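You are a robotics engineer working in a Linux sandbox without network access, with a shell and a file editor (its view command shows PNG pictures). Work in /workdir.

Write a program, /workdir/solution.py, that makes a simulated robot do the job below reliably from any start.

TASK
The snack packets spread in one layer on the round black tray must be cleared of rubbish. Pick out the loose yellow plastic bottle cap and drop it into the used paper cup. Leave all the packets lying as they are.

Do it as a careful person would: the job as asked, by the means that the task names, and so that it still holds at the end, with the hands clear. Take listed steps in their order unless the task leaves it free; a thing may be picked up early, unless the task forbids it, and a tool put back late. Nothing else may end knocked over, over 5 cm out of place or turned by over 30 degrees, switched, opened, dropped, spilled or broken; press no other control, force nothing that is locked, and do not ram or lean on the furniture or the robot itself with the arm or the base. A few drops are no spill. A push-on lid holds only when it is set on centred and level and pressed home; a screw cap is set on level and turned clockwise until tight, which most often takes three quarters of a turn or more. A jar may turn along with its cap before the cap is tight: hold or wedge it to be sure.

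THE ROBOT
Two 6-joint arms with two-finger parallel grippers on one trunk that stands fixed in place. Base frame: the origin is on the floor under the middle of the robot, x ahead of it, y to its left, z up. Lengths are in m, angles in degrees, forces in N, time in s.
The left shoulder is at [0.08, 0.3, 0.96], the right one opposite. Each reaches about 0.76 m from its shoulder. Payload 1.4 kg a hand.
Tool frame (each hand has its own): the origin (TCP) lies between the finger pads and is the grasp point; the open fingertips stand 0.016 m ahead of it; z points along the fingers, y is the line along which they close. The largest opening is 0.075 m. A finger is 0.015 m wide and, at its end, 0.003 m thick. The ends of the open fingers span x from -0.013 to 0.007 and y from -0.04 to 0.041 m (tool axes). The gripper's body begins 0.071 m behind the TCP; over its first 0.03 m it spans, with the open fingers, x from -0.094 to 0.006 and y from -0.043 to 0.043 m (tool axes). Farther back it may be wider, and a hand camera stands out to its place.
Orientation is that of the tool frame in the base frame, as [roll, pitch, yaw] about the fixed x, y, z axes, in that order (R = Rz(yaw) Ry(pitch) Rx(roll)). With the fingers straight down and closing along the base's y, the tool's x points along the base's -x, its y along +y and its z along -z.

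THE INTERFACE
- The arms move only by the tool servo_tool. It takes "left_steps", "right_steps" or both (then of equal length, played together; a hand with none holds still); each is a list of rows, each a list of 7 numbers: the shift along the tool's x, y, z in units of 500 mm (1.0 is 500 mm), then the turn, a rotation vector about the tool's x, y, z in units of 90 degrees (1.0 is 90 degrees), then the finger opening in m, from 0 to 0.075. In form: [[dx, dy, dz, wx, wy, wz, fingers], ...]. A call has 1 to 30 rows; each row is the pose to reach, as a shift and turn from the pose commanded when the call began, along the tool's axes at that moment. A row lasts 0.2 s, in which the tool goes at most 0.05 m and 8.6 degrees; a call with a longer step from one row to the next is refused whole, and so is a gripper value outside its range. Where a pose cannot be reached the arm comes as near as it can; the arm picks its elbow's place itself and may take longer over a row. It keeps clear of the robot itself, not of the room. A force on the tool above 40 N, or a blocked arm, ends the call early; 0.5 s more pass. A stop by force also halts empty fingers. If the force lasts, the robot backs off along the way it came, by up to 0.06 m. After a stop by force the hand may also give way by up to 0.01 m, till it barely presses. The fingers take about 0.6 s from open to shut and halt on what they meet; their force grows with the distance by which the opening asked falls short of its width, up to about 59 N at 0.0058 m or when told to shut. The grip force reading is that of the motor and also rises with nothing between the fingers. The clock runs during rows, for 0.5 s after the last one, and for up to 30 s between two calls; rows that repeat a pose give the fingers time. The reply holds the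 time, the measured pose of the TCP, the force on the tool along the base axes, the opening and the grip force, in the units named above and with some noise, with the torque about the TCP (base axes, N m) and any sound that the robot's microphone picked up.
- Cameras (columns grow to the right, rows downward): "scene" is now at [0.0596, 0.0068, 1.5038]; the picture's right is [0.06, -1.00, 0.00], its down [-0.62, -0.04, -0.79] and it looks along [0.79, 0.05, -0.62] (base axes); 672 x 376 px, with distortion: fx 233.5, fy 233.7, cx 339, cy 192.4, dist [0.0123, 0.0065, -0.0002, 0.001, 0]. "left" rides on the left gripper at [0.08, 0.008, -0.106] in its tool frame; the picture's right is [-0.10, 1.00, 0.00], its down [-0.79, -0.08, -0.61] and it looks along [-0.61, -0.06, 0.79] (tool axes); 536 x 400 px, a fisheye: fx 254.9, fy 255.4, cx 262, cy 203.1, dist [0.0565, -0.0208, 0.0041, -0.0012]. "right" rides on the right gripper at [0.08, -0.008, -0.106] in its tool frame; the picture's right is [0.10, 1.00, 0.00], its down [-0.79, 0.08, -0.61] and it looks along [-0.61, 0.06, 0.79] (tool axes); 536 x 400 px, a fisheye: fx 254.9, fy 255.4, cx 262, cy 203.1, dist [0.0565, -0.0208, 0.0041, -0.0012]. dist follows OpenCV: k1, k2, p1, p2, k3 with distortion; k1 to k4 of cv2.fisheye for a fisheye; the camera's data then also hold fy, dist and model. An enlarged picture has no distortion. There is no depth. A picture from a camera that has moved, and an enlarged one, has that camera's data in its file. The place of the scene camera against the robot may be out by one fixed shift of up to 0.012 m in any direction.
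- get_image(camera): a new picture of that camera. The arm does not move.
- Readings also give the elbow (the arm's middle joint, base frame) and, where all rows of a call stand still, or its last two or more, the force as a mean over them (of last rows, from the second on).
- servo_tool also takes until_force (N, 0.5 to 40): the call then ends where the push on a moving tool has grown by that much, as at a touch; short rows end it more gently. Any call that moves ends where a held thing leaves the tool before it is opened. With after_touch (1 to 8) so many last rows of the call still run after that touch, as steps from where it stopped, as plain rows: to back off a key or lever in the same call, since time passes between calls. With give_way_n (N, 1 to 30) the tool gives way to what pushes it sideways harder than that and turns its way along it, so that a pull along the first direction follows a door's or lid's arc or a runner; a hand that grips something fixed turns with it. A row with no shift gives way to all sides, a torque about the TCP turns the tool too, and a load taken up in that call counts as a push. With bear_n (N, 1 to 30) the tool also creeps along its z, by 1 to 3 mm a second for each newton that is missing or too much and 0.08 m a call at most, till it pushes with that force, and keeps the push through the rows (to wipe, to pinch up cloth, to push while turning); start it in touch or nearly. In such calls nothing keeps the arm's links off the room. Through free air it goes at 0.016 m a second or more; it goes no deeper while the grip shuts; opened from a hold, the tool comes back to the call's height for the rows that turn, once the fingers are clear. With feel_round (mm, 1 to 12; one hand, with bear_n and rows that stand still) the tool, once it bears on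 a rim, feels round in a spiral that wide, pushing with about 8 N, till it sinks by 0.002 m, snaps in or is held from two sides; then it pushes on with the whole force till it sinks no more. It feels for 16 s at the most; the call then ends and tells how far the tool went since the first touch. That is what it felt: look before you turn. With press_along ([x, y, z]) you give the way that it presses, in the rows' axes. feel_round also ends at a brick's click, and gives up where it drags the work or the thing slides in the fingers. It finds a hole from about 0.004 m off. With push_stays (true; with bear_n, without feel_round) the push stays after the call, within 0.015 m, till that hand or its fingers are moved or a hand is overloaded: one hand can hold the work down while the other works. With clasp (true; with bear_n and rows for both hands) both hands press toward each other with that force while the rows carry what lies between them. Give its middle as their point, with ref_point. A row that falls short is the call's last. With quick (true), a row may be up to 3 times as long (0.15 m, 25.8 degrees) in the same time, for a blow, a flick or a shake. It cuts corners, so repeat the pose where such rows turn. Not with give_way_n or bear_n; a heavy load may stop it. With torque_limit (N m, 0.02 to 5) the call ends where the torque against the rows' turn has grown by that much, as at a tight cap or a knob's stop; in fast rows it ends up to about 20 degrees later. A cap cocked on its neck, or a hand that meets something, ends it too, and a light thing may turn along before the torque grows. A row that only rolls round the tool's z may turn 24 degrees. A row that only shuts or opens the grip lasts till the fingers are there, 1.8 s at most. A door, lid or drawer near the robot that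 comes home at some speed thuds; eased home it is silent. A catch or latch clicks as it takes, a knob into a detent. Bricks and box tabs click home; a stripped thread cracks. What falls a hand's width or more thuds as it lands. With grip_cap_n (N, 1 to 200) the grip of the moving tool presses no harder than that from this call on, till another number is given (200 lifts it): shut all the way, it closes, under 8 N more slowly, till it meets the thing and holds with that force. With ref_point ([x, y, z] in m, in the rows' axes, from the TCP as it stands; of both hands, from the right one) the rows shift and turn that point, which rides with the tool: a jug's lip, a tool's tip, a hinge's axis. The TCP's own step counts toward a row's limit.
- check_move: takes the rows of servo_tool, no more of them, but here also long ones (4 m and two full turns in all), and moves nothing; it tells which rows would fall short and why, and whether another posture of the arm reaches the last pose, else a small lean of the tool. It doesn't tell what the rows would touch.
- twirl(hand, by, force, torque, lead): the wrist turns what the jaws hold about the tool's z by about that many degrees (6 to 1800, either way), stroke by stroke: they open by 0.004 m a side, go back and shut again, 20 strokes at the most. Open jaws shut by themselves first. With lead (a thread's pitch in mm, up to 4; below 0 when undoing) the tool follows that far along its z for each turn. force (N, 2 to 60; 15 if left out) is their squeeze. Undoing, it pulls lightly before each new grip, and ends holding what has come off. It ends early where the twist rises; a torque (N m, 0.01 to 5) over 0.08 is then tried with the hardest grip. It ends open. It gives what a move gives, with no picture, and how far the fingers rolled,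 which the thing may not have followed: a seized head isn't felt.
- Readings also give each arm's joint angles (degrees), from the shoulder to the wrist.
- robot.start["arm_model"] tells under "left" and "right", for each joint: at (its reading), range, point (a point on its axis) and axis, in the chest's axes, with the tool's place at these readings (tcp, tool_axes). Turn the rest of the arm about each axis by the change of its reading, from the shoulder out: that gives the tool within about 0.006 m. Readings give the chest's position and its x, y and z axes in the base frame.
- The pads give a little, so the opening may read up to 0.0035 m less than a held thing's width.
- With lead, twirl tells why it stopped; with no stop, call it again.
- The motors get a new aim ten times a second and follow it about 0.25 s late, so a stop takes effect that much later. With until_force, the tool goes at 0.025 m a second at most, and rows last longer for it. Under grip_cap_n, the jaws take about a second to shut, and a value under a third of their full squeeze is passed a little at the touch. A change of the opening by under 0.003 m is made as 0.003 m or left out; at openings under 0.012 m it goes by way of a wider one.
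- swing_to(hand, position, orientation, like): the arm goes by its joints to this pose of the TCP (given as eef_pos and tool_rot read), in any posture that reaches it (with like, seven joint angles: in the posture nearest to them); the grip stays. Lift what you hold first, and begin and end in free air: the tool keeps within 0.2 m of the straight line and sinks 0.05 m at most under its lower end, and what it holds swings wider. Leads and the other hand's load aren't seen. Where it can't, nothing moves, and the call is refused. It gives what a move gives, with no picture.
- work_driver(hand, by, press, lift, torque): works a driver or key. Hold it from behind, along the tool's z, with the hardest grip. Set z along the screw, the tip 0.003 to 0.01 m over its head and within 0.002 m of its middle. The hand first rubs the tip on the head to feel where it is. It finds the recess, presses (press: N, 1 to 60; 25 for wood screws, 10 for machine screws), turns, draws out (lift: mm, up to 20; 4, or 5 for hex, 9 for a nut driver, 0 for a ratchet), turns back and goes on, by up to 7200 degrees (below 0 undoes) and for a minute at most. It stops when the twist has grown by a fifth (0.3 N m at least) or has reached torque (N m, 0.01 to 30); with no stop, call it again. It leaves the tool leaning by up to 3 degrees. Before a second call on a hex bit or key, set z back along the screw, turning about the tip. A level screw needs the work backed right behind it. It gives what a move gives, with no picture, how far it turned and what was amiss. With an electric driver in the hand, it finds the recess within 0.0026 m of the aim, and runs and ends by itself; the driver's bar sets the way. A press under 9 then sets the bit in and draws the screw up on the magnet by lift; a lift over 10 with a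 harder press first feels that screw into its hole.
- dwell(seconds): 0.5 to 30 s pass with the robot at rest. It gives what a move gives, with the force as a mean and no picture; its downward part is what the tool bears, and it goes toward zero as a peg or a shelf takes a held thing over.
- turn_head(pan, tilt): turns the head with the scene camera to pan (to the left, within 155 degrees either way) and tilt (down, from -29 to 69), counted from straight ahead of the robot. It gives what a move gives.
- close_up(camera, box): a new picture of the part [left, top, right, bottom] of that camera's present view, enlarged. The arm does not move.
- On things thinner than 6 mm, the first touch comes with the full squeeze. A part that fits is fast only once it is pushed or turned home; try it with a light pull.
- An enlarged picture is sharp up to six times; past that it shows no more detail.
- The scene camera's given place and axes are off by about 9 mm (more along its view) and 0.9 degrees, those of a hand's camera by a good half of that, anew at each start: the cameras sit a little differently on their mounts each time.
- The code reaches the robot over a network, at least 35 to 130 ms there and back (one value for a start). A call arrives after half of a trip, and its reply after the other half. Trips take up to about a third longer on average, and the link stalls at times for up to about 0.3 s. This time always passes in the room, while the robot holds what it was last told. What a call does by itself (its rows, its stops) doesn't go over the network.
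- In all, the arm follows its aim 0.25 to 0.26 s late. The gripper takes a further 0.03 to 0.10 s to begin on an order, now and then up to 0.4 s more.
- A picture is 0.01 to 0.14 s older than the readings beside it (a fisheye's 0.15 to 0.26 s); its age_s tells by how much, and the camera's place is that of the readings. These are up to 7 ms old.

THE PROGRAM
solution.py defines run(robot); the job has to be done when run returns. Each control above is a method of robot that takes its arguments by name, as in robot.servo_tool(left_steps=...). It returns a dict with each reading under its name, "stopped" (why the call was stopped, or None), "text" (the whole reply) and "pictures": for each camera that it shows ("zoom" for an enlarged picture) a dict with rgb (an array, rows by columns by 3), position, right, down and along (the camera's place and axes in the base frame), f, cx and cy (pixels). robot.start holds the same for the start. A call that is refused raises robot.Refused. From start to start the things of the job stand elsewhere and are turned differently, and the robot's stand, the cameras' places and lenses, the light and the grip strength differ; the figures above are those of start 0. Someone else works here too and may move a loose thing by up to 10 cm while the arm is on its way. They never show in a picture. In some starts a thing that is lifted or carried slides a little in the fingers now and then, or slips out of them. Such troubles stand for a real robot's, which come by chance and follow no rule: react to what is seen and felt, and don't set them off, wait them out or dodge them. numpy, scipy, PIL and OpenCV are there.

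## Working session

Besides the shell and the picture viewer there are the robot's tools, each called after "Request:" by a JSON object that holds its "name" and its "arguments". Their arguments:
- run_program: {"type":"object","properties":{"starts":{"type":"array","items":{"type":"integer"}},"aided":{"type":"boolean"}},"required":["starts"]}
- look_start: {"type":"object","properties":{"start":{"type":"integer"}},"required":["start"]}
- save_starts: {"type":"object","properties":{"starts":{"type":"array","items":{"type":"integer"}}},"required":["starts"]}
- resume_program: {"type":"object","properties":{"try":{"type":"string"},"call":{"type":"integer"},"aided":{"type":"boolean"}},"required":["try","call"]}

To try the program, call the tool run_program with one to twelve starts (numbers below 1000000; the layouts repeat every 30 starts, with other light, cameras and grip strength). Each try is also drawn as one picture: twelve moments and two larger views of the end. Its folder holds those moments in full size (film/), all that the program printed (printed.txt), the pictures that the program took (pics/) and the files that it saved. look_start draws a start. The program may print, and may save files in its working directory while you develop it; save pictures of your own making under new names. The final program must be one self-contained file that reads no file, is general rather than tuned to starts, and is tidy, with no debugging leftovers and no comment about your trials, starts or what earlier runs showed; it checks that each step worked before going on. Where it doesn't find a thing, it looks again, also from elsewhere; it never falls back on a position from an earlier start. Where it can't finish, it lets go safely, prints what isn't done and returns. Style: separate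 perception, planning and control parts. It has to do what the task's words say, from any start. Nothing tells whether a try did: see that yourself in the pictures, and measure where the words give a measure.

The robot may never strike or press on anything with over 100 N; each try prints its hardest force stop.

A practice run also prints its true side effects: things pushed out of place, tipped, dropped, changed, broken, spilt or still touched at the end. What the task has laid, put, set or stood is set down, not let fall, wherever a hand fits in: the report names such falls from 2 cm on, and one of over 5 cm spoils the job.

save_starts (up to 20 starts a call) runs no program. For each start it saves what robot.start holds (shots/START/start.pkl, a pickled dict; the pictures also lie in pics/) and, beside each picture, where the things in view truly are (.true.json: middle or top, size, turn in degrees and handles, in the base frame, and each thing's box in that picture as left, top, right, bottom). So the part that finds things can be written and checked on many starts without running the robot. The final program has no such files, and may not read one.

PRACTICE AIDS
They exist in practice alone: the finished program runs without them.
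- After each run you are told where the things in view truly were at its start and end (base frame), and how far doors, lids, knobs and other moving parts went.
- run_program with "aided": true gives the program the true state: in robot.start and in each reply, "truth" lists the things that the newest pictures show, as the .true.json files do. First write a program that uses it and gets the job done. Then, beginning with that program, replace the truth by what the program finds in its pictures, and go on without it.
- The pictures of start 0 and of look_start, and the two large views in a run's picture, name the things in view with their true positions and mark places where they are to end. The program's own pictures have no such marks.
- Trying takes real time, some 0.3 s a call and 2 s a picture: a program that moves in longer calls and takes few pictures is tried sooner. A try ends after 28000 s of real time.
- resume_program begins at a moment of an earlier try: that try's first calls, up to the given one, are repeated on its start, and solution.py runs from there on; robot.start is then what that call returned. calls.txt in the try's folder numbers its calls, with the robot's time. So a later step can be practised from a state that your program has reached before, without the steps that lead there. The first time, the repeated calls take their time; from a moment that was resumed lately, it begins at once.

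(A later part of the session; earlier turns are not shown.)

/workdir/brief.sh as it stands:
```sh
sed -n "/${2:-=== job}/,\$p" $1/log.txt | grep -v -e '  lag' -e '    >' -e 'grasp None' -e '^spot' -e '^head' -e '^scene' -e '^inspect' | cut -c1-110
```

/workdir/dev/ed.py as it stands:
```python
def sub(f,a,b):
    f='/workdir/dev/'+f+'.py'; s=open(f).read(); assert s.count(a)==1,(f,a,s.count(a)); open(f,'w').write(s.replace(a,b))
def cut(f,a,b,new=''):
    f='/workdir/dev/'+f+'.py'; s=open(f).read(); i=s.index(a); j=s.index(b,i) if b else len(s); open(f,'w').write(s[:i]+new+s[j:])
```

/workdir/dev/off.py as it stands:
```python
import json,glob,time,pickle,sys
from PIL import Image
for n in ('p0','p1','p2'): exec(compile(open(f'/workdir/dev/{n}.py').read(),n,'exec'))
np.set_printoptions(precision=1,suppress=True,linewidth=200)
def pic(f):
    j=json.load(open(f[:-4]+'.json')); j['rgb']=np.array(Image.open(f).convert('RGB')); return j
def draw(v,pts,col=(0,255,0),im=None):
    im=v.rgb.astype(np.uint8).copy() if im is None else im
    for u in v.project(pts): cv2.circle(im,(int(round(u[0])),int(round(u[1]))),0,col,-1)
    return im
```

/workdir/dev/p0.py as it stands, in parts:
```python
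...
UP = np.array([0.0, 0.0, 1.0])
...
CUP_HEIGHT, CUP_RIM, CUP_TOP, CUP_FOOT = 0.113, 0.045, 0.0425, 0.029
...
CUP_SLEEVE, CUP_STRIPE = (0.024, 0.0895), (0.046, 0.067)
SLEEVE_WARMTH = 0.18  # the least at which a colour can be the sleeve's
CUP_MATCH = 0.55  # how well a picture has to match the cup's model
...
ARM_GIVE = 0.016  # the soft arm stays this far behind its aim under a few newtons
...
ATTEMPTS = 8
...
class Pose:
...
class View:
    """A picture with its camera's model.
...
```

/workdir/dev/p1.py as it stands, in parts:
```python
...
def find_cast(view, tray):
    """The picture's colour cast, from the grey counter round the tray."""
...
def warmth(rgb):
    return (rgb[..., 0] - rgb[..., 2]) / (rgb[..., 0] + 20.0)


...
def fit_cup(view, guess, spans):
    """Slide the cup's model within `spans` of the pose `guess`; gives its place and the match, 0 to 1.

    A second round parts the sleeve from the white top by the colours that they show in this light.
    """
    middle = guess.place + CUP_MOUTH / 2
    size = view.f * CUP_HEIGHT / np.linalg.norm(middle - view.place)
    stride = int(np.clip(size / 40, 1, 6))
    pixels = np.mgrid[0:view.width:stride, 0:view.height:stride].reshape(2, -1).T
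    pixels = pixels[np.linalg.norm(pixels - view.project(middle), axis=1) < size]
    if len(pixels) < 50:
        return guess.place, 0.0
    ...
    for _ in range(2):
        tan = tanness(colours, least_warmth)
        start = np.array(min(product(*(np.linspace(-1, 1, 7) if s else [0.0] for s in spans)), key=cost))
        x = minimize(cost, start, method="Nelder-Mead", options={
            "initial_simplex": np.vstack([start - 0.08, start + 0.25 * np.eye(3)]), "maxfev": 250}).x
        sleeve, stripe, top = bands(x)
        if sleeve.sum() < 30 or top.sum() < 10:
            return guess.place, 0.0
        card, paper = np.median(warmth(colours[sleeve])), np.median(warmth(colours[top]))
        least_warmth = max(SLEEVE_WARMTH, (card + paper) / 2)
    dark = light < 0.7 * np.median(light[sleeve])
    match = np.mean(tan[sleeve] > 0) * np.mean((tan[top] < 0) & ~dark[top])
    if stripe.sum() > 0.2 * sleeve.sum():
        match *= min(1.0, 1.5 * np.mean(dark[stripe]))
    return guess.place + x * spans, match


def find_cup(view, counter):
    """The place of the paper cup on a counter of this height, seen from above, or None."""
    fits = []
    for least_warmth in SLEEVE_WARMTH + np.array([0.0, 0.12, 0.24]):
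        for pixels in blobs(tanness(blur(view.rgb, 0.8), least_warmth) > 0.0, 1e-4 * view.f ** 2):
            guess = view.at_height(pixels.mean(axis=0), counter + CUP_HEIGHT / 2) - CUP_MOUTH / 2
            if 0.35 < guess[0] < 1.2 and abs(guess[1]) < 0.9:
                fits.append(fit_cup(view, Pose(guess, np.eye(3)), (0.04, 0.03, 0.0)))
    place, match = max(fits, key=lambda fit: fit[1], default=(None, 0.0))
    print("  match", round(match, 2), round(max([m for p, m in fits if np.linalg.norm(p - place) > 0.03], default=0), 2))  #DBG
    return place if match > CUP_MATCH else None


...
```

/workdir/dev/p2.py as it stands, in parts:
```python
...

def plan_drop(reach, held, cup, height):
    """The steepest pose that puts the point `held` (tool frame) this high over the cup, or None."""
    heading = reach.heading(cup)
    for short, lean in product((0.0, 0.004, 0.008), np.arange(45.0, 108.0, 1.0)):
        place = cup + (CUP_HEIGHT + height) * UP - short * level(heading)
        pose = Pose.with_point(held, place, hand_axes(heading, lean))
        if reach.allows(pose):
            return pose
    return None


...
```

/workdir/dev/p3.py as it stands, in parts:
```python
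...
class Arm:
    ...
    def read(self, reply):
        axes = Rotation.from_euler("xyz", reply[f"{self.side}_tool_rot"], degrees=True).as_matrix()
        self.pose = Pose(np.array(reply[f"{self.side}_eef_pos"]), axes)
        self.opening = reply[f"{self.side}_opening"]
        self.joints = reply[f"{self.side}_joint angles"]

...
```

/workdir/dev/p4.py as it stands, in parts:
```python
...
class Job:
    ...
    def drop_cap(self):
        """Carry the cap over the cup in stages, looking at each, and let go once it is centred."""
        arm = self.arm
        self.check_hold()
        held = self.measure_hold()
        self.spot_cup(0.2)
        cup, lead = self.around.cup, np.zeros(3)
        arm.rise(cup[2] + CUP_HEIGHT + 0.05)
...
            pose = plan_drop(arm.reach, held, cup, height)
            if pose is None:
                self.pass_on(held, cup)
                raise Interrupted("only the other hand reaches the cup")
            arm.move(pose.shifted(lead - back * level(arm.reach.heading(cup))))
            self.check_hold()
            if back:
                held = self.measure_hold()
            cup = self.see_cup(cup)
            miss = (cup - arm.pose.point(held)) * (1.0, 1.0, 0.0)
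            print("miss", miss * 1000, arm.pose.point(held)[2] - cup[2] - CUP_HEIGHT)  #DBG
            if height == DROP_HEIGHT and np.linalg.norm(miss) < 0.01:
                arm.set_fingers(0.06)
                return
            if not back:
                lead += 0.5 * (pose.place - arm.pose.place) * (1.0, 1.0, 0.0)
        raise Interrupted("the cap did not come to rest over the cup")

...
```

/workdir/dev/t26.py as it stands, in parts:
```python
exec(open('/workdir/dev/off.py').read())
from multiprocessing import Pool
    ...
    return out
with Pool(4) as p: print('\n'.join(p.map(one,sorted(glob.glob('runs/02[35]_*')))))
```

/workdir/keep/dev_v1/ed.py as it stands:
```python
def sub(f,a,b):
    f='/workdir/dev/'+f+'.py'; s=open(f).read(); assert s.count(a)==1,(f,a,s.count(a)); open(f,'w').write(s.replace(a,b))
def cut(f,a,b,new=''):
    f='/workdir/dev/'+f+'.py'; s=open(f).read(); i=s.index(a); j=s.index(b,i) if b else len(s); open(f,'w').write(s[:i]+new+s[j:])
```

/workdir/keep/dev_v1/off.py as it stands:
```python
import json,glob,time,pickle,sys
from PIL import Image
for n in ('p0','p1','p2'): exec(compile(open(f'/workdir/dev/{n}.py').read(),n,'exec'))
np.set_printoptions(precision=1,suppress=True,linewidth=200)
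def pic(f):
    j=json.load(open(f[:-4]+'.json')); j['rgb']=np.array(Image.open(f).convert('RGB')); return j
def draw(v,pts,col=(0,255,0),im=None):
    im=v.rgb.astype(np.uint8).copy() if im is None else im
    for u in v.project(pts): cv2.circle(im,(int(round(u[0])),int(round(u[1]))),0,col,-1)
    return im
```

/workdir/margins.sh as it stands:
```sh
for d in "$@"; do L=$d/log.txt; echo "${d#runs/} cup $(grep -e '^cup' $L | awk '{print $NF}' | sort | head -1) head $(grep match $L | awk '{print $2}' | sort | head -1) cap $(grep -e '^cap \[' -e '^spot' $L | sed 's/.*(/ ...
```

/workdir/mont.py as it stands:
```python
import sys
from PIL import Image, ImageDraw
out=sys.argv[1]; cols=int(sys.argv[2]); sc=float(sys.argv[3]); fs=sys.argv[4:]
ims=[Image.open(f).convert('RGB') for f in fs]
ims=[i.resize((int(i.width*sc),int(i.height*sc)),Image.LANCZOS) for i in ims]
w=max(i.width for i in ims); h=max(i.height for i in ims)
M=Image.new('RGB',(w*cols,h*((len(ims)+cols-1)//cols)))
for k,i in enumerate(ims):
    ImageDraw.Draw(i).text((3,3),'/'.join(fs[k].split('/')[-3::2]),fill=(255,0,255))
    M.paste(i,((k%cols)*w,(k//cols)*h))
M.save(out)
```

Request:
{"name": "run_program", "arguments": {"starts": [63,3001,6002,18004,27005,39017,51018,81019,150000,333303,666607,810012]}}

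```text
start 63: the program ran to its end; ended at 177 s after 161 calls; force stops 0; side effects: none; picture: runs/026_start63/film.png
truly, at the start (base frame, m): lid middle [0.69, 0.15, 0.921], turned 0.0 degrees; used paper cup middle [0.67, -0.15, 0.967], turned 0.0 degrees; peanut packet middle [0.691, 0.238, 0.928], turned 90.0 degrees; peanut packet middle [0.691, 0.045, 0.928], turned 90.0 degrees; bean packet middle [0.818, 0.172, 0.928], turned 1.0 degrees; tumbler middle [0.67, 0.45, 0.956], turned 0.0 degrees; kitchen scale tare button middle [0.614, 0.595, 0.929], slid to -0.0 (shut 0.0, open 0.002); round tray middle [0.733, 0.14, 0.922], turned 0.0 degrees; top counter drawer middle [0.775, 0.47, 0.778], slid to 0.0 (shut 0.0, open 0.475)
truly, at the end (base frame, m): lid middle [0.689, 0.152, 0.921], turned 1.0 degrees; used paper cup middle [0.67, -0.15, 0.967], turned 0.0 degrees; peanut packet middle [0.691, 0.238, 0.928], turned 90.0 degrees; peanut packet middle [0.691, 0.045, 0.928], turned 90.0 degrees; bean packet middle [0.819, 0.172, 0.928], turned 1.0 degrees; tumbler middle [0.67, 0.45, 0.956], turned 0.0 degrees; round tray middle [0.733, 0.14, 0.922], turned 0.0 degrees
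truly, parts that move: kitchen scale tare button slides from 0 (shut) to 2 (open) mm: -0 at the start, -0 to -0 on the way, -0 at the end; top counter drawer slides from 0 (shut) to 475 (open) mm: 0 at the start, 0 to 0 on the way, 0 at the end; second counter drawer slides from 0 (shut) to 475 (open) mm: 0 at the start, 0 to 0 on the way, 0 at the end; spray bottle trigger turns from 0 (shut) to 20 (open) degrees: -0 at the start, -0 to -0 on the way, -0 at the end
Not done: the cap has not been seen in the cup, as too many attempts went wrong.

start 3001: the program ran to its end; ended at 80 s after 62 calls; force stops 0; side effects: none; picture: runs/026_start3001/film.png
truly, at the start (base frame, m): lid middle [0.69, 0.15, 0.921], turned 0.0 degrees; used paper cup middle [0.67, -0.15, 0.967], turned 0.0 degrees; peanut packet middle [0.691, 0.238, 0.928], turned 90.0 degrees; peanut packet middle [0.691, 0.045, 0.928], turned 90.0 degrees; bean packet middle [0.818, 0.172, 0.928], turned 1.0 degrees; tumbler middle [0.67, 0.45, 0.956], turned 0.0 degrees; kitchen scale tare button middle [0.614, 0.595, 0.929], slid to -0.0 (shut 0.0, open 0.002); round tray middle [0.733, 0.14, 0.922], turned 0.0 degrees; top counter drawer middle [0.775, 0.47, 0.778], slid to 0.0 (shut 0.0, open 0.475)
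truly, at the end (base frame, m): lid middle [0.677, -0.156, 0.923], turned -34.0 degrees; used paper cup middle [0.671, -0.151, 0.967], turned 0.0 degrees; peanut packet middle [0.691, 0.238, 0.928], turned 90.0 degrees; peanut packet middle [0.691, 0.045, 0.928], turned 90.0 degrees; bean packet middle [0.818, 0.172, 0.928], turned 1.0 degrees; tumbler middle [0.67, 0.45, 0.956], turned 0.0 degrees; round tray middle [0.733, 0.14, 0.922], turned 0.0 degrees
truly, parts that move: kitchen scale tare button slides from 0 (shut) to 2 (open) mm: -0 at the start, -0 to -0 on the way, -0 at the end; top counter drawer slides from 0 (shut) to 475 (open) mm: 0 at the start, 0 to 0 on the way, 0 at the end; second counter drawer slides from 0 (shut) to 475 (open) mm: 0 at the start, 0 to 0 on the way, 0 at the end; spray bottle trigger turns from 0 (shut) to 20 (open) degrees: -0 at the start, -0 to -0 on the way, -0 at the end
The cap is in the cup.

start 6002: the program ran to its end; ended at 77 s after 62 calls; force stops 0; side effects: none; picture: runs/026_start6002/film.png
truly, at the start (base frame, m): lid middle [0.69, 0.15, 0.921], turned 0.0 degrees; used paper cup middle [0.67, -0.15, 0.967], turned 0.0 degrees; peanut packet middle [0.691, 0.238, 0.928], turned 90.0 degrees; peanut packet middle [0.691, 0.045, 0.928], turned 90.0 degrees; bean packet middle [0.818, 0.172, 0.928], turned 1.0 degrees; tumbler middle [0.67, 0.45, 0.956], turned 0.0 degrees; kitchen scale tare button middle [0.614, 0.595, 0.929], slid to -0.0 (shut 0.0, open 0.002); round tray middle [0.733, 0.14, 0.922], turned 0.0 degrees; top counter drawer middle [0.775, 0.47, 0.778], slid to 0.0 (shut 0.0, open 0.475)
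truly, at the end (base frame, m): lid middle [0.677, -0.155, 0.923], turned -11.0 degrees; used paper cup middle [0.671, -0.151, 0.967], turned -1.0 degrees; peanut packet middle [0.691, 0.238, 0.928], turned 90.0 degrees; peanut packet middle [0.691, 0.045, 0.928], turned 90.0 degrees; bean packet middle [0.818, 0.172, 0.928], turned 1.0 degrees; tumbler middle [0.67, 0.45, 0.956], turned 0.0 degrees; round tray middle [0.733, 0.14, 0.922], turned 0.0 degrees
truly, parts that move: kitchen scale tare button slides from 0 (shut) to 2 (open) mm: -0 at the start, -0 to -0 on the way, -0 at the end; top counter drawer slides from 0 (shut) to 475 (open) mm: 0 at the start, 0 to 0 on the way, 0 at the end; second counter drawer slides from 0 (shut) to 475 (open) mm: 0 at the start, 0 to 0 on the way, 0 at the end; spray bottle trigger turns from 0 (shut) to 20 (open) degrees: -0 at the start, -0 to -0 on the way, -0 at the end
The cap is in the cup.

start 18004: the program ran to its end; ended at 81 s after 62 calls; force stops 0; side effects: none; picture: runs/026_start18004/film.png
truly, at the start (base frame, m): lid middle [0.69, 0.15, 0.921], turned 0.0 degrees; used paper cup middle [0.67, -0.15, 0.967], turned 0.0 degrees; peanut packet middle [0.691, 0.238, 0.928], turned 90.0 degrees; peanut packet middle [0.691, 0.045, 0.928], turned 90.0 degrees; bean packet middle [0.818, 0.172, 0.928], turned 1.0 degrees; tumbler middle [0.67, 0.45, 0.956], turned 0.0 degrees; kitchen scale tare button middle [0.614, 0.595, 0.929], slid to -0.0 (shut 0.0, open 0.002); round tray middle [0.733, 0.14, 0.922], turned 0.0 degrees; top counter drawer middle [0.775, 0.47, 0.778], slid to 0.0 (shut 0.0, open 0.475)
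truly, at the end (base frame, m): lid middle [0.679, -0.155, 0.923], turned -27.0 degrees; used paper cup middle [0.672, -0.151, 0.967], turned -1.0 degrees; peanut packet middle [0.692, 0.238, 0.928], turned 90.0 degrees; peanut packet middle [0.692, 0.045, 0.928], turned 90.0 degrees; bean packet middle [0.819, 0.172, 0.928], turned 1.0 degrees; tumbler middle [0.67, 0.45, 0.956], turned 0.0 degrees; round tray middle [0.733, 0.14, 0.922], turned 0.0 degrees
truly, parts that move: kitchen scale tare button slides from 0 (shut) to 2 (open) mm: -0 at the start, -0 to -0 on the way, -0 at the end; top counter drawer slides from 0 (shut) to 475 (open) mm: 0 at the start, 0 to 0 on the way, 0 at the end; second counter drawer slides from 0 (shut) to 475 (open) mm: 0 at the start, 0 to 0 on the way, 0 at the end; spray bottle trigger turns from 0 (shut) to 20 (open) degrees: -0 at the start, -0 to -0 on the way, -0 at the end
The cap is in the cup.

start 27005: the program ran to its end; ended at 83 s after 62 calls; force stops 0; side effects: none; picture: runs/026_start27005/film.png
truly, at the start (base frame, m): lid middle [0.69, 0.15, 0.921], turned 0.0 degrees; used paper cup middle [0.67, -0.15, 0.967], turned 0.0 degrees; peanut packet middle [0.691, 0.238, 0.928], turned 90.0 degrees; peanut packet middle [0.691, 0.045, 0.928], turned 90.0 degrees; bean packet middle [0.818, 0.172, 0.928], turned 1.0 degrees; tumbler middle [0.67, 0.45, 0.956], turned 0.0 degrees; kitchen scale tare button middle [0.614, 0.595, 0.929], slid to -0.0 (shut 0.0, open 0.002); round tray middle [0.733, 0.14, 0.922], turned 0.0 degrees; top counter drawer middle [0.775, 0.47, 0.778], slid to 0.0 (shut 0.0, open 0.475)
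truly, at the end (base frame, m): lid middle [0.677, -0.157, 0.923], turned -27.0 degrees; used paper cup middle [0.671, -0.151, 0.967], turned -1.0 degrees; peanut packet middle [0.691, 0.238, 0.928], turned 90.0 degrees; peanut packet middle [0.691, 0.045, 0.928], turned 90.0 degrees; bean packet middle [0.818, 0.172, 0.928], turned 1.0 degrees; tumbler middle [0.67, 0.45, 0.956], turned 0.0 degrees; round tray middle [0.733, 0.14, 0.922], turned 0.0 degrees
truly, parts that move: kitchen scale tare button slides from 0 (shut) to 2 (open) mm: -0 at the start, -0 to -0 on the way, -0 at the end; top counter drawer slides from 0 (shut) to 475 (open) mm: 0 at the start, 0 to 0 on the way, 0 at the end; second counter drawer slides from 0 (shut) to 475 (open) mm: 0 at the start, 0 to 0 on the way, 0 at the end; spray bottle trigger turns from 0 (shut) to 20 (open) degrees: -0 at the start, -0 to -0 on the way, -0 at the end
The cap is in the cup.

start 39017: the program ran to its end; ended at 76 s after 62 calls; force stops 0; side effects: none; picture: runs/026_start39017/film.png
truly, at the start (base frame, m): lid middle [0.69, 0.15, 0.921], turned 0.0 degrees; used paper cup middle [0.67, -0.15, 0.967], turned 0.0 degrees; peanut packet middle [0.691, 0.238, 0.928], turned 90.0 degrees; peanut packet middle [0.691, 0.045, 0.928], turned 90.0 degrees; bean packet middle [0.818, 0.172, 0.928], turned 1.0 degrees; tumbler middle [0.67, 0.45, 0.956], turned 0.0 degrees; kitchen scale tare button middle [0.614, 0.595, 0.929], slid to -0.0 (shut 0.0, open 0.002); round tray middle [0.733, 0.14, 0.922], turned 0.0 degrees; top counter drawer middle [0.775, 0.47, 0.778], slid to 0.0 (shut 0.0, open 0.475)
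truly, at the end (base frame, m): lid middle [0.679, -0.153, 0.923], turned -25.0 degrees; used paper cup middle [0.672, -0.151, 0.967], turned -1.0 degrees; peanut packet middle [0.692, 0.238, 0.928], turned 90.0 degrees; peanut packet middle [0.692, 0.045, 0.928], turned 90.0 degrees; bean packet middle [0.819, 0.172, 0.928], turned 1.0 degrees; tumbler middle [0.67, 0.45, 0.956], turned 0.0 degrees; round tray middle [0.733, 0.14, 0.922], turned 0.0 degrees
truly, parts that move: kitchen scale tare button slides from 0 (shut) to 2 (open) mm: -0 at the start, -0 to -0 on the way, -0 at the end; top counter drawer slides from 0 (shut) to 475 (open) mm: 0 at the start, 0 to 0 on the way, 0 at the end; second counter drawer slides from 0 (shut) to 475 (open) mm: 0 at the start, 0 to 0 on the way, 0 at the end; spray bottle trigger turns from 0 (shut) to 20 (open) degrees: -0 at the start, -0 to -0 on the way, -0 at the end
The cap is in the cup.

start 51018: the program ran to its end; ended at 82 s after 62 calls; force stops 0; side effects: none; picture: runs/026_start51018/film.png
truly, at the start (base frame, m): lid middle [0.69, 0.15, 0.921], turned 0.0 degrees; used paper cup middle [0.67, -0.15, 0.967], turned 0.0 degrees; peanut packet middle [0.691, 0.238, 0.928], turned 90.0 degrees; peanut packet middle [0.691, 0.045, 0.928], turned 90.0 degrees; bean packet middle [0.818, 0.172, 0.928], turned 1.0 degrees; tumbler middle [0.67, 0.45, 0.956], turned 0.0 degrees; kitchen scale tare button middle [0.614, 0.595, 0.929], slid to -0.0 (shut 0.0, open 0.002); round tray middle [0.733, 0.14, 0.922], turned 0.0 degrees; top counter drawer middle [0.775, 0.47, 0.778], slid to 0.0 (shut 0.0, open 0.475)
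truly, at the end (base frame, m): lid middle [0.677, -0.156, 0.923], turned -27.0 degrees; used paper cup middle [0.671, -0.151, 0.967], turned -1.0 degrees; peanut packet middle [0.691, 0.238, 0.928], turned 90.0 degrees; peanut packet middle [0.692, 0.045, 0.928], turned 90.0 degrees; bean packet middle [0.819, 0.172, 0.928], turned 1.0 degrees; tumbler middle [0.67, 0.45, 0.956], turned 0.0 degrees; round tray middle [0.733, 0.14, 0.922], turned 0.0 degrees
truly, parts that move: kitchen scale tare button slides from 0 (shut) to 2 (open) mm: -0 at the start, -0 to -0 on the way, -0 at the end; top counter drawer slides from 0 (shut) to 475 (open) mm: 0 at the start, 0 to 0 on the way, 0 at the end; second counter drawer slides from 0 (shut) to 475 (open) mm: 0 at the start, 0 to 0 on the way, 0 at the end; spray bottle trigger turns from 0 (shut) to 20 (open) degrees: -0 at the start, -0 to -0 on the way, -0 at the end
The cap is in the cup.

start 81019: the program ran to its end; ended at 78 s after 62 calls; force stops 0; side effects: none; picture: runs/026_start81019/film.png
truly, at the start (base frame, m): lid middle [0.69, 0.15, 0.921], turned 0.0 degrees; used paper cup middle [0.67, -0.15, 0.967], turned 0.0 degrees; peanut packet middle [0.691, 0.238, 0.928], turned 90.0 degrees; peanut packet middle [0.691, 0.045, 0.928], turned 90.0 degrees; bean packet middle [0.818, 0.172, 0.928], turned 1.0 degrees; tumbler middle [0.67, 0.45, 0.956], turned 0.0 degrees; kitchen scale tare button middle [0.614, 0.595, 0.929], slid to -0.0 (shut 0.0, open 0.002); round tray middle [0.733, 0.14, 0.922], turned 0.0 degrees; top counter drawer middle [0.775, 0.47, 0.778], slid to 0.0 (shut 0.0, open 0.475)
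truly, at the end (base frame, m): lid middle [0.677, -0.155, 0.923], turned -32.0 degrees; used paper cup middle [0.671, -0.151, 0.967], turned 0.0 degrees; peanut packet middle [0.691, 0.238, 0.928], turned 90.0 degrees; peanut packet middle [0.691, 0.045, 0.928], turned 90.0 degrees; bean packet middle [0.818, 0.172, 0.928], turned 1.0 degrees; tumbler middle [0.67, 0.45, 0.956], turned 0.0 degrees; round tray middle [0.733, 0.14, 0.922], turned 0.0 degrees
truly, parts that move: kitchen scale tare button slides from 0 (shut) to 2 (open) mm: -0 at the start, -0 to -0 on the way, -0 at the end; top counter drawer slides from 0 (shut) to 475 (open) mm: 0 at the start, 0 to 0 on the way, 0 at the end; second counter drawer slides from 0 (shut) to 475 (open) mm: 0 at the start, 0 to 0 on the way, 0 at the end; spray bottle trigger turns from 0 (shut) to 20 (open) degrees: -0 at the start, -0 to -0 on the way, -0 at the end
The cap is in the cup.

start 150000: the program ran to its end; ended at 78 s after 62 calls; force stops 0; side effects: none; picture: runs/026_start150000/film.png
truly, at the start (base frame, m): lid middle [0.69, 0.15, 0.921], turned 0.0 degrees; used paper cup middle [0.67, -0.15, 0.967], turned 0.0 degrees; peanut packet middle [0.691, 0.238, 0.928], turned 90.0 degrees; peanut packet middle [0.691, 0.045, 0.928], turned 90.0 degrees; bean packet middle [0.818, 0.172, 0.928], turned 1.0 degrees; tumbler middle [0.67, 0.45, 0.956], turned 0.0 degrees; kitchen scale tare button middle [0.614, 0.595, 0.929], slid to -0.0 (shut 0.0, open 0.002); round tray middle [0.733, 0.14, 0.922], turned 0.0 degrees; top counter drawer middle [0.775, 0.47, 0.778], slid to 0.0 (shut 0.0, open 0.475)
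truly, at the end (base frame, m): lid middle [0.677, -0.157, 0.923], turned -27.0 degrees; used paper cup middle [0.671, -0.151, 0.967], turned -1.0 degrees; peanut packet middle [0.692, 0.238, 0.928], turned 90.0 degrees; peanut packet middle [0.692, 0.045, 0.928], turned 90.0 degrees; bean packet middle [0.819, 0.172, 0.928], turned 1.0 degrees; tumbler middle [0.67, 0.45, 0.956], turned 0.0 degrees; round tray middle [0.733, 0.14, 0.922], turned 0.0 degrees
truly, parts that move: kitchen scale tare button slides from 0 (shut) to 2 (open) mm: -0 at the start, -0 to -0 on the way, -0 at the end; top counter drawer slides from 0 (shut) to 475 (open) mm: 0 at the start, 0 to 0 on the way, 0 at the end; second counter drawer slides from 0 (shut) to 475 (open) mm: 0 at the start, 0 to 0 on the way, 0 at the end; spray bottle trigger turns from 0 (shut) to 20 (open) degrees: -0 at the start, -0 to -0 on the way, -0 at the end
The cap is in the cup.

start 333303: the program ran to its end; ended at 75 s after 62 calls; force stops 0; side effects: none; picture: runs/026_start333303/film.png
truly, at the start (base frame, m): lid middle [0.69, 0.15, 0.921], turned 0.0 degrees; used paper cup middle [0.67, -0.15, 0.967], turned 0.0 degrees; peanut packet middle [0.691, 0.238, 0.928], turned 90.0 degrees; peanut packet middle [0.691, 0.045, 0.928], turned 90.0 degrees; bean packet middle [0.818, 0.172, 0.928], turned 1.0 degrees; tumbler middle [0.67, 0.45, 0.956], turned 0.0 degrees; kitchen scale tare button middle [0.614, 0.595, 0.929], slid to -0.0 (shut 0.0, open 0.002); round tray middle [0.733, 0.14, 0.922], turned 0.0 degrees; top counter drawer middle [0.775, 0.47, 0.778], slid to 0.0 (shut 0.0, open 0.475)
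truly, at the end (base frame, m): lid middle [0.678, -0.155, 0.923], turned -27.0 degrees; used paper cup middle [0.671, -0.151, 0.967], turned -1.0 degrees; peanut packet middle [0.691, 0.238, 0.928], turned 90.0 degrees; peanut packet middle [0.691, 0.045, 0.928], turned 90.0 degrees; bean packet middle [0.818, 0.172, 0.928], turned 1.0 degrees; tumbler middle [0.67, 0.45, 0.956], turned 0.0 degrees; round tray middle [0.733, 0.14, 0.922], turned 0.0 degrees
truly, parts that move: kitchen scale tare button slides from 0 (shut) to 2 (open) mm: -0 at the start, -0 to -0 on the way, -0 at the end; top counter drawer slides from 0 (shut) to 475 (open) mm: 0 at the start, 0 to 0 on the way, 0 at the end; second counter drawer slides from 0 (shut) to 475 (open) mm: 0 at the start, 0 to 0 on the way, 0 at the end; spray bottle trigger turns from 0 (shut) to 20 (open) degrees: -0 at the start, -0 to -0 on the way, -0 at the end
The cap is in the cup.

start 666607: the program ran to its end; ended at 78 s after 64 calls; force stops 0; side effects: none; picture: runs/026_start666607/film.png
truly, at the start (base frame, m): lid middle [0.69, 0.15, 0.921], turned 0.0 degrees; used paper cup middle [0.67, -0.15, 0.967], turned 0.0 degrees; peanut packet middle [0.691, 0.238, 0.928], turned 90.0 degrees; peanut packet middle [0.691, 0.045, 0.928], turned 90.0 degrees; bean packet middle [0.818, 0.172, 0.928], turned 1.0 degrees; tumbler middle [0.67, 0.45, 0.956], turned 0.0 degrees; round tray middle [0.733, 0.14, 0.922], turned 0.0 degrees; kitchen scale tare button middle [0.614, 0.595, 0.929], slid to -0.0 (shut 0.0, open 0.002); top counter drawer middle [0.775, 0.47, 0.778], slid to 0.0 (shut 0.0, open 0.475)
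truly, at the end (base frame, m): used paper cup middle [0.671, -0.15, 0.967], turned -1.0 degrees; peanut packet middle [0.692, 0.238, 0.928], turned 90.0 degrees; peanut packet middle [0.692, 0.045, 0.928], turned 90.0 degrees; bean packet middle [0.819, 0.172, 0.928], turned 1.0 degrees; tumbler middle [0.67, 0.45, 0.956], turned 0.0 degrees; round tray middle [0.734, 0.14, 0.922], turned 0.0 degrees
truly, parts that move: kitchen scale tare button slides from 0 (shut) to 2 (open) mm: -0 at the start, -0 to -0 on the way, -0 at the end; top counter drawer slides from 0 (shut) to 475 (open) mm: 0 at the start, 0 to 0 on the way, 0 at the end; second counter drawer slides from 0 (shut) to 475 (open) mm: 0 at the start, 0 to 0 on the way, 0 at the end; spray bottle trigger turns from 0 (shut) to 20 (open) degrees: -0 at the start, -0 to -0 on the way, -0 at the end
The cap is in the cup.

start 810012: the program ran to its end; ended at 80 s after 62 calls; force stops 0; side effects: none; picture: runs/026_start810012/film.png
truly, at the start (base frame, m): lid middle [0.64, 0.1, 0.921], turned 0.0 degrees; used paper cup middle [0.62, -0.2, 0.967], turned 0.0 degrees; peanut packet middle [0.641, 0.188, 0.928], turned 90.0 degrees; peanut packet middle [0.641, -0.005, 0.928], turned 90.0 degrees; bean packet middle [0.768, 0.122, 0.928], turned 1.0 degrees; tumbler middle [0.62, 0.4, 0.956], turned 0.0 degrees; kitchen scale tare button middle [0.564, 0.545, 0.929], slid to -0.0 (shut 0.0, open 0.002); round tray middle [0.683, 0.09, 0.922], turned 0.0 degrees; top counter drawer middle [0.725, 0.42, 0.778], slid to 0.0 (shut 0.0, open 0.475); kitchen scale middle [0.65, 0.6, 0.919], turned -90.0 degrees; tea towel middle [0.8, -0.337, 0.913], its own corners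 [[0.967, -0.451, 0.911], [0.965, -0.446, 0.913], [0.958, -0.447, 0.914], [0.954, -0.447, 0.916]], 26% lying open; counter cupboard door middle [0.527, -0.159, 0.51], turned to 0.0 degrees (shut 0.0, open 94.0); pint glass middle [0.8, 0.41, 0.985], turned 0.0 degrees; second counter drawer middle [0.725, 0.42, 0.635], slid to 0.0 (shut 0.0, open 0.475)
truly, at the end (base frame, m): used paper cup middle [0.62, -0.2, 0.967], turned -1.0 degrees; peanut packet middle [0.641, 0.188, 0.928], turned 90.0 degrees; peanut packet middle [0.642, -0.005, 0.928], turned 90.0 degrees; bean packet middle [0.769, 0.122, 0.928], turned 1.0 degrees; tumbler middle [0.62, 0.4, 0.956], turned 0.0 degrees; kitchen scale tare button middle [0.564, 0.545, 0.929], slid to -0.0 (shut 0.0, open 0.002); round tray middle [0.683, 0.09, 0.922], turned 0.0 degrees; pint glass middle [0.8, 0.41, 0.985], turned 0.0 degrees; kitchen scale middle [0.65, 0.6, 0.919], turned -90.0 degrees; tea towel middle [0.8, -0.337, 0.913], its own corners [[0.967, -0.451, 0.911], [0.965, -0.446, 0.913], [0.958, -0.447, 0.914], [0.954, -0.447, 0.916]], 26% lying open
truly, parts that move: kitchen scale tare button slides from 0 (shut) to 2 (open) mm: -0 at the start, -0 to -0 on the way, -0 at the end; top counter drawer slides from 0 (shut) to 475 (open) mm: 0 at the start, 0 to 0 on the way, 0 at the end; counter cupboard door turns from 0 (shut) to 94 (open) degrees: 0 at the start, 0 to 0 on the way, 0 at the end; second counter drawer slides from 0 (shut) to 475 (open) mm: 0 at the start, 0 to 0 on the way, 0 at the end; spray bottle trigger turns from 0 (shut) to 20 (open) degrees: -0 at the start, -0 to -0 on the way, -0 at the end
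The cap is in the cup.
```

```bash
cd /workdir && sh margins.sh runs/026_*; sh brief.sh runs/026_start63 'shift' | grep -v -e ^cast -e grasp -e '^cap' | head -24;  python3 mont.py /tmp/m.png 3 0.9 $(ls runs/026_start63/pics/*_left.png | tail -1) $(ls runs/026_start666607/pics/*_right.png | tail -1) $(ls runs/026_start810012/pics/*_right.png | tail -1)
```

```text
026_start150000 cup 0.97 head 0.93 cap 2 in 0.23  h 0.037 none 0 shifts 1 afresh 0 bias [ -9.1628 -16.5873  -3.2694] tr
026_start18004 cup 0.96 head 0.96 cap 2.1 in 0.21  h 0.037 none 0 shifts 1 afresh 0 bias [ 9.5192 -0.904   3.6324] tray 
026_start27005 cup 0.97 head 0.96 cap 2.04 in 0.20  h 0.040 none 0 shifts 1 afresh 0 bias [ -3.4785  -9.5236 -10.803 ] tr
026_start3001 cup 0.94 head 0.94 cap 1.94 in 0.18  h 0.042 none 0 shifts 1 afresh 0 bias [ -1.9152  19.2733 -12.7608] tr
026_start333303 cup 0.96 head 0.97 cap 1.92 in 0.22  h 0.035 none 0 shifts 1 afresh 0 bias [ -3.6956   0.0907 -11.8998] tr
026_start39017 cup 0.95 head 0.97 cap 1.96 in 0.19  h 0.040 none 0 shifts 1 afresh 0 bias [-0.6246 -8.3406  8.9839] tray 
026_start51018 cup 0.94 head 0.96 cap 1.96 in 0.23  h 0.028 none 0 shifts 1 afresh 0 bias [  2.4118   4.1779 -11.8696] tr
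026_start6002 cup 0.97 head 0.93 cap 1.88 in 0.18  h 0.034 none 0 shifts 1 afresh 0 bias [-3.5071 13.9516 -3.8442] tray 
026_start63 cup 0.05 head 0.93 cap 1.94 in  h 0.046 none 0 shifts 1 afresh 8 bias [  5.3174  12.4492 -15.3052] tr
026_start666607 cup 0.89 head 0.97 cap 2.04 in 0.22  h 0.017 none 0 shifts 1 afresh 0 bias [17.8245  3.3699 22.6119] tray 
026_start810012 cup 0.96 head 0.95 cap 2.04 in 0.23  h 0.004 none 0 shifts 1 afresh 0 bias [ -3.9132  -1.077  -22.4678] tr
026_start81019 cup 0.97 head 0.96 cap 1.88 in 0.23  h 0.041 none 0 shifts 1 afresh 0 bias [ -7.7638  12.8863 -16.6266] tr
shift [ 0.2 -1.2  8. ] [ 0.3 -0.5  0.1  0.2 -0.3 -0.2 -0.1  0.5]
bias [  5.3174  12.4492 -15.3052] tray [ 0.0419 -0.0129 -0.004 ]
  match 0.95 0.14
cup [ 0.6738 -0.1474  0.9068] 0.96
miss [ 58.2666 -46.179   -0.    ] 0.0445221759891956
cup [ 0.6691 -0.1408  0.92  ] 0.36
Starting afresh: the cup is no longer where it was.
  match 0.95 0.15
  match 0.96 0.13
cup [ 0.6713 -0.1451  0.9068] 0.95
miss [ 55.556  -45.1129  -0.    ] 0.045632655689650345
cup [ 0.6665 -0.1401  0.9233] 0.25
Starting afresh: the cup is no longer where it was.
  match 0.94 0.12
  match 0.95 0.14
cup [ 0.6713 -0.144   0.9076] 0.94
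miss [ 56.9499 -43.8691  -0.    ] 0.044252346889178326
cup [ 0.6698 -0.1422  0.9219] 0.26
Starting afresh: the cup is no longer where it was.
  match 0.95 0.13
  match 0.96 0.14
cup [ 0.673  -0.1466  0.9071] 0.97
miss [ 56.8642 -46.4953  -0.    ] 0.04501801007001814
cup [ 0.6681 -0.1404  0.9222] 0.32
```

View /tmp/m.png

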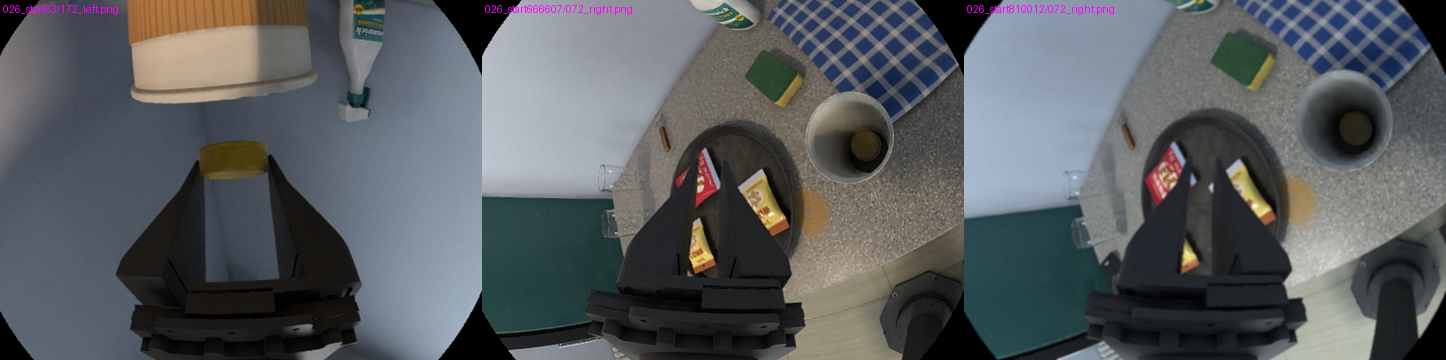

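```bash
cd /workdir && python3 - <<'E'
exec(open('dev/ed.py').read())
sub('p1','''        card, paper = np.median(warmth(colours[sleeve])), np.median(warmth(colours[top]))
        least_warmth = max(SLEEVE_WARMTH, (card + paper) / 2)
''','''        least_warmth = max(SLEEVE_WARMTH, np.percentile(warmth(colours[sleeve | stripe]), 80) - 0.19)
''')
sub('p1','A second round parts the sleeve from the white top by the colours that they show in this light.','Warm light makes the white top look like card, so a second round goes by the sleeve\'s own colour.')
E
cat > dev/t27.py <<'E'
exec(open('/workdir/dev/off.py').read())
from multiprocessing import Pool
np.set_printoptions(precision=0)
def one(d):
    log=open(d+'/log.txt').read().split('\n'); out=f'{d[14:]:>6}'
    num=lambda l:np.array(l[l.index('[')+1:l.index(']')].split(),float)
    caps=[num(l) for l in log if l.startswith('cap [')]; cups=[num(l) for l in log if l.startswith('cup [')]; sh=[num(l) for l in log if l.startswith('shift')][0]/1000
    ls=sorted(glob.glob(d+'/pics/*_left.png')); c=find_cast(View(pic(ls[2])),caps[0]+(.04,-.01,0))
    for f in ls[8:11][:2 if d.endswith('t63') else 3]:
      out+=' |'
      for k in ((1,1,1),(1.12,1,.88),(.88,1,1.12)):
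        p,m=fit_cup(View(pic(f),sh,c*k),Pose(cups[0]+(.01,-.01,.005),np.eye(3)),(.035,.035,.025))
        if k[0]==1: p0=p; out+=f' {m*100:.0f}'
        else: out+=f' {m*100:.0f}:{np.linalg.norm(p-p0)*1000:.0f}'
    return out
with Pool(4) as p: print('\n'.join(p.map(one,sorted(glob.glob('runs/02[36]_*')))))
E
python3 dev/t27.py; grep -A8 -m1 -B1 '^miss' runs/026_start810012/log.txt | cut -c1-90
```

```text
120008 | 97 91:12 98:0 | 98 94:2 98:2 | 94 90:14 97:1
 15016 | 96 97:13 95:3 | 99 98:2 99:1 | 97 95:6 96:1
240009 | 96 91:7 95:2 | 96 88:5 97:2 | 96 91:4 98:2
   306 | 95 96:5 93:9 | 96 96:2 96:2 | 96 96:3 94:4
 33003 | 97 94:8 96:1 | 98 97:10 98:1 | 97 82:1 98:1
450010 | 96 87:7 97:1 | 94 88:4 95:2 | 96 85:4 96:0
  4513 | 94 94:10 96:7 | 98 93:4 98:2 | 99 98:6 99:1
 60007 | 93 87:7 94:2 | 97 93:17 98:1 | 95 84:1 95:1
720011 | 97 91:4 97:2 | 96 90:2 96:3 | 94 87:6 96:1
  9014 | 95 99:18 99:6 | 98 99:2 94:8 | 97 98:1 98:4
   912 | 94 96:9 94:3 | 96 97:3 97:0 | 93 94:13 91:1
990015 | 97 99:4 97:3 | 97 96:4 94:1 | 96 98:1 94:1
150000 | 97 56:60 98:1 | 99 79:55 99:2 | 97 32:65 97:1
 18004 | 95 92:8 94:5 | 97 96:14 97:1 | 97 94:11 96:2
 27005 | 99 99:1 100:1 | 98 97:1 98:1 | 96 94:1 96:2
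  3001 | 97 96:1 96:1 | 98 98:0 97:1 | 96 95:1 96:3
333303 | 97 91:6 95:1 | 98 96:5 99:1 | 96 95:15 94:2
 39017 | 96 82:35 96:2 | 98 92:4 98:2 | 94 55:14 95:0
 51018 | 97 97:4 95:3 | 98 97:1 98:1 | 93 92:12 92:1
  6002 | 96 95:1 95:3 | 96 96:2 95:1 | 93 88:2 94:1
    63 | 96 96:1 95:2 | 96 96:2 96:12
666607 | 93 69:22 94:4 | 98 97:7 94:2 | 86 89:8 84:0
810012 | 95 89:9 95:1 | 97 96:10 95:1 | 97 77:2 96:1
 81019 | 95 91:6 94:0 | 94 91:3 95:1 | 94 88:1 95:1
cup [ 0.6305 -0.1953  0.9029] 0.96
miss [ 71.0409 -45.5102  -0.    ] 0.05242896929778994
    > 50.4 l [0.622, -0.1871, 1.0665] F [5.3, -5.0, 0.1] 0.04 15.5   
      lag [0.1 0.4 7.7] [-0.5 -0.5  0.3]
cup [ 0.6232 -0.1957  0.8989] 0.99
miss [-7.5074 -0.7524 -0.    ] 0.05392219771693306
    > 51.5 l [0.6188, -0.1864, 1.03] F [6.2, -4.8, 0.0] 0.04 14.9   
      lag [  4.2   1.6 -15.3] [0.5 0.9 0.3]
cup [ 0.6268 -0.2032  0.9108] 0.98
miss [-0.5169 -8.9562 -0.    ] 0.0044917639166663775
```

```bash
cd /workdir && python3 - <<'E'
exec(open('dev/ed.py').read())
sub('p0','SLEEVE_WARMTH = 0.18','SLEEVE_WARMTH = 0.12')
sub('p1','in SLEEVE_WARMTH + np.array([0.0, 0.12, 0.24]):','in (0.16, 0.28, 0.4):')
sub('p0',"DROP_HEIGHT = 0.032  # of the cap's middle over the rim; the arm may sag by half of it","DROP_HEIGHT = 0.042  # of the cap's middle over the rim; the arm may sag by over half of it")
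sub('p4','for back, height in [(0.07, 0.045), (0.0, 0.042)] + [(0.0, DROP_HEIGHT)] * 5:','for back in [0.07] + [0.0] * 6:')
sub('p4','plan_drop(arm.reach, held, cup, height)','plan_drop(arm.reach, held, cup)')
sub('p4','if height == DROP_HEIGHT and np','if np')
sub('p2','''def plan_drop(reach, held, cup, height):
    """The steepest pose that puts the point `held` (tool frame) this high over the cup, or None."""''','''def plan_drop(reach, held, cup):
    """The steepest pose that puts the point `held` (tool frame) over the cup's mouth, or None."""''')
sub('p2','(CUP_HEIGHT + height) * UP - short','(CUP_HEIGHT + DROP_HEIGHT) * UP - short')
E
python3 dev/t27.py | awk '{m=0; lo=100; for(i=3;i<=NF;i++){n=split($i,a,":"); if($i!="|"&&a[1]+0<lo)lo=a[1]+0; if(n==2&&a[2]+0>m)m=a[2]+0} printf "%s:%d/%dmm  ",$1,lo,m}'; echo; sed -i 's/runs\/02\[35\]_/runs\/02[36]_/' dev/t26.py; python3 dev/t26.py | sed 's/ | [^|]*| [^|]*| [^|]*||/ /' | cut -c10-
```

```text
120008:93/6mm  15016:94/9mm  240009:93/5mm  306:93/8mm  33003:90/6mm  450010:91/4mm  4513:93/14mm  60007:89/2mm  720011:93/3mm  9014:93/15mm  912:91/3mm  990015:94/10mm  150000:71/36mm  18004:93/4mm  27005:96/3mm  3001:95/3mm  333303:92/3mm  39017:90/26mm  51018:92/3mm  6002:91/3mm  63:88/19mm  666607:86/7mm  810012:89/2mm  81019:93/1mm  
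120008  0.94/0.16 0 || 0.88/0.25 0 || 0.95/0.12 0
15016  0.96/0.14 0 || 0.95/0.27 0 || 0.95/0.1 0
240009  0.93/0.16 0 || 0.86/0.15 1 || 0.95/0.12 0
306  0.95/0.17 1 || 0.94/0.28 0 || 0.96/0.11 1
33003  0.96/0.14 3 || 0.91/0.25 3 || 0.94/0.11 3
450010  0.98/0.15 0 || 0.92/0.25 0 || 0.98/0.13 0
4513  0.94/0.15 0 || 0.88/0.21 0 || 0.94/0.11 0
60007  0.96/0.16 1 || 0.93/0.29 1 || 0.98/0.35 1
720011  0.94/0.16 1 || 0.89/0.16 1 || 0.95/0.05 1
9014  0.95/0.15 0 || 0.94/0.15 0 || 0.9/0.32 1
912  0.95/0.26 1 || 0.9/0.22 0 || 0.97/0.12 1
990015  0.96/0.16 0 || 0.93/0.15 0 || 0.95/0.34 1
150000  0.96/0.15 0 || 0.81/0.17 1 || 0.98/0.14 0
18004  0.96/0.16 0 || 0.92/0.15 0 || 0.96/0.14 0
27005  0.96/0.16 0 || 0.92/0.16 1 || 0.37/0.14 NONE
3001  0.94/0.15 0 || 0.94/0.14 1 || 0.38/0.05 NONE
333303  0.96/0.16 1 || 0.89/0.15 1 || 0.98/0.12 0
39017  0.97/0.33 0 || 0.91/0.26 0 || 0.97/0.12 0
51018  0.95/0.16 0 || 0.91/0.17 0 || 0.12/0.05 NONE
6002  0.97/0.25 0 || 0.94/0.2 1 || 0.98/0.13 0
63  0.83/0.17 2 || 0.91/0.14 0 || 0.29/0.06 NONE
666607  0.97/0.15 0 || 0.91/0.32 1 || 0.96/0.07 0
810012  0.95/0.15 0 || 0.87/0.26 1 || 0.97/0.12 0
81019  0.96/0.2 0 || 0.93/0.21 0 || 0.97/0.38 0
```

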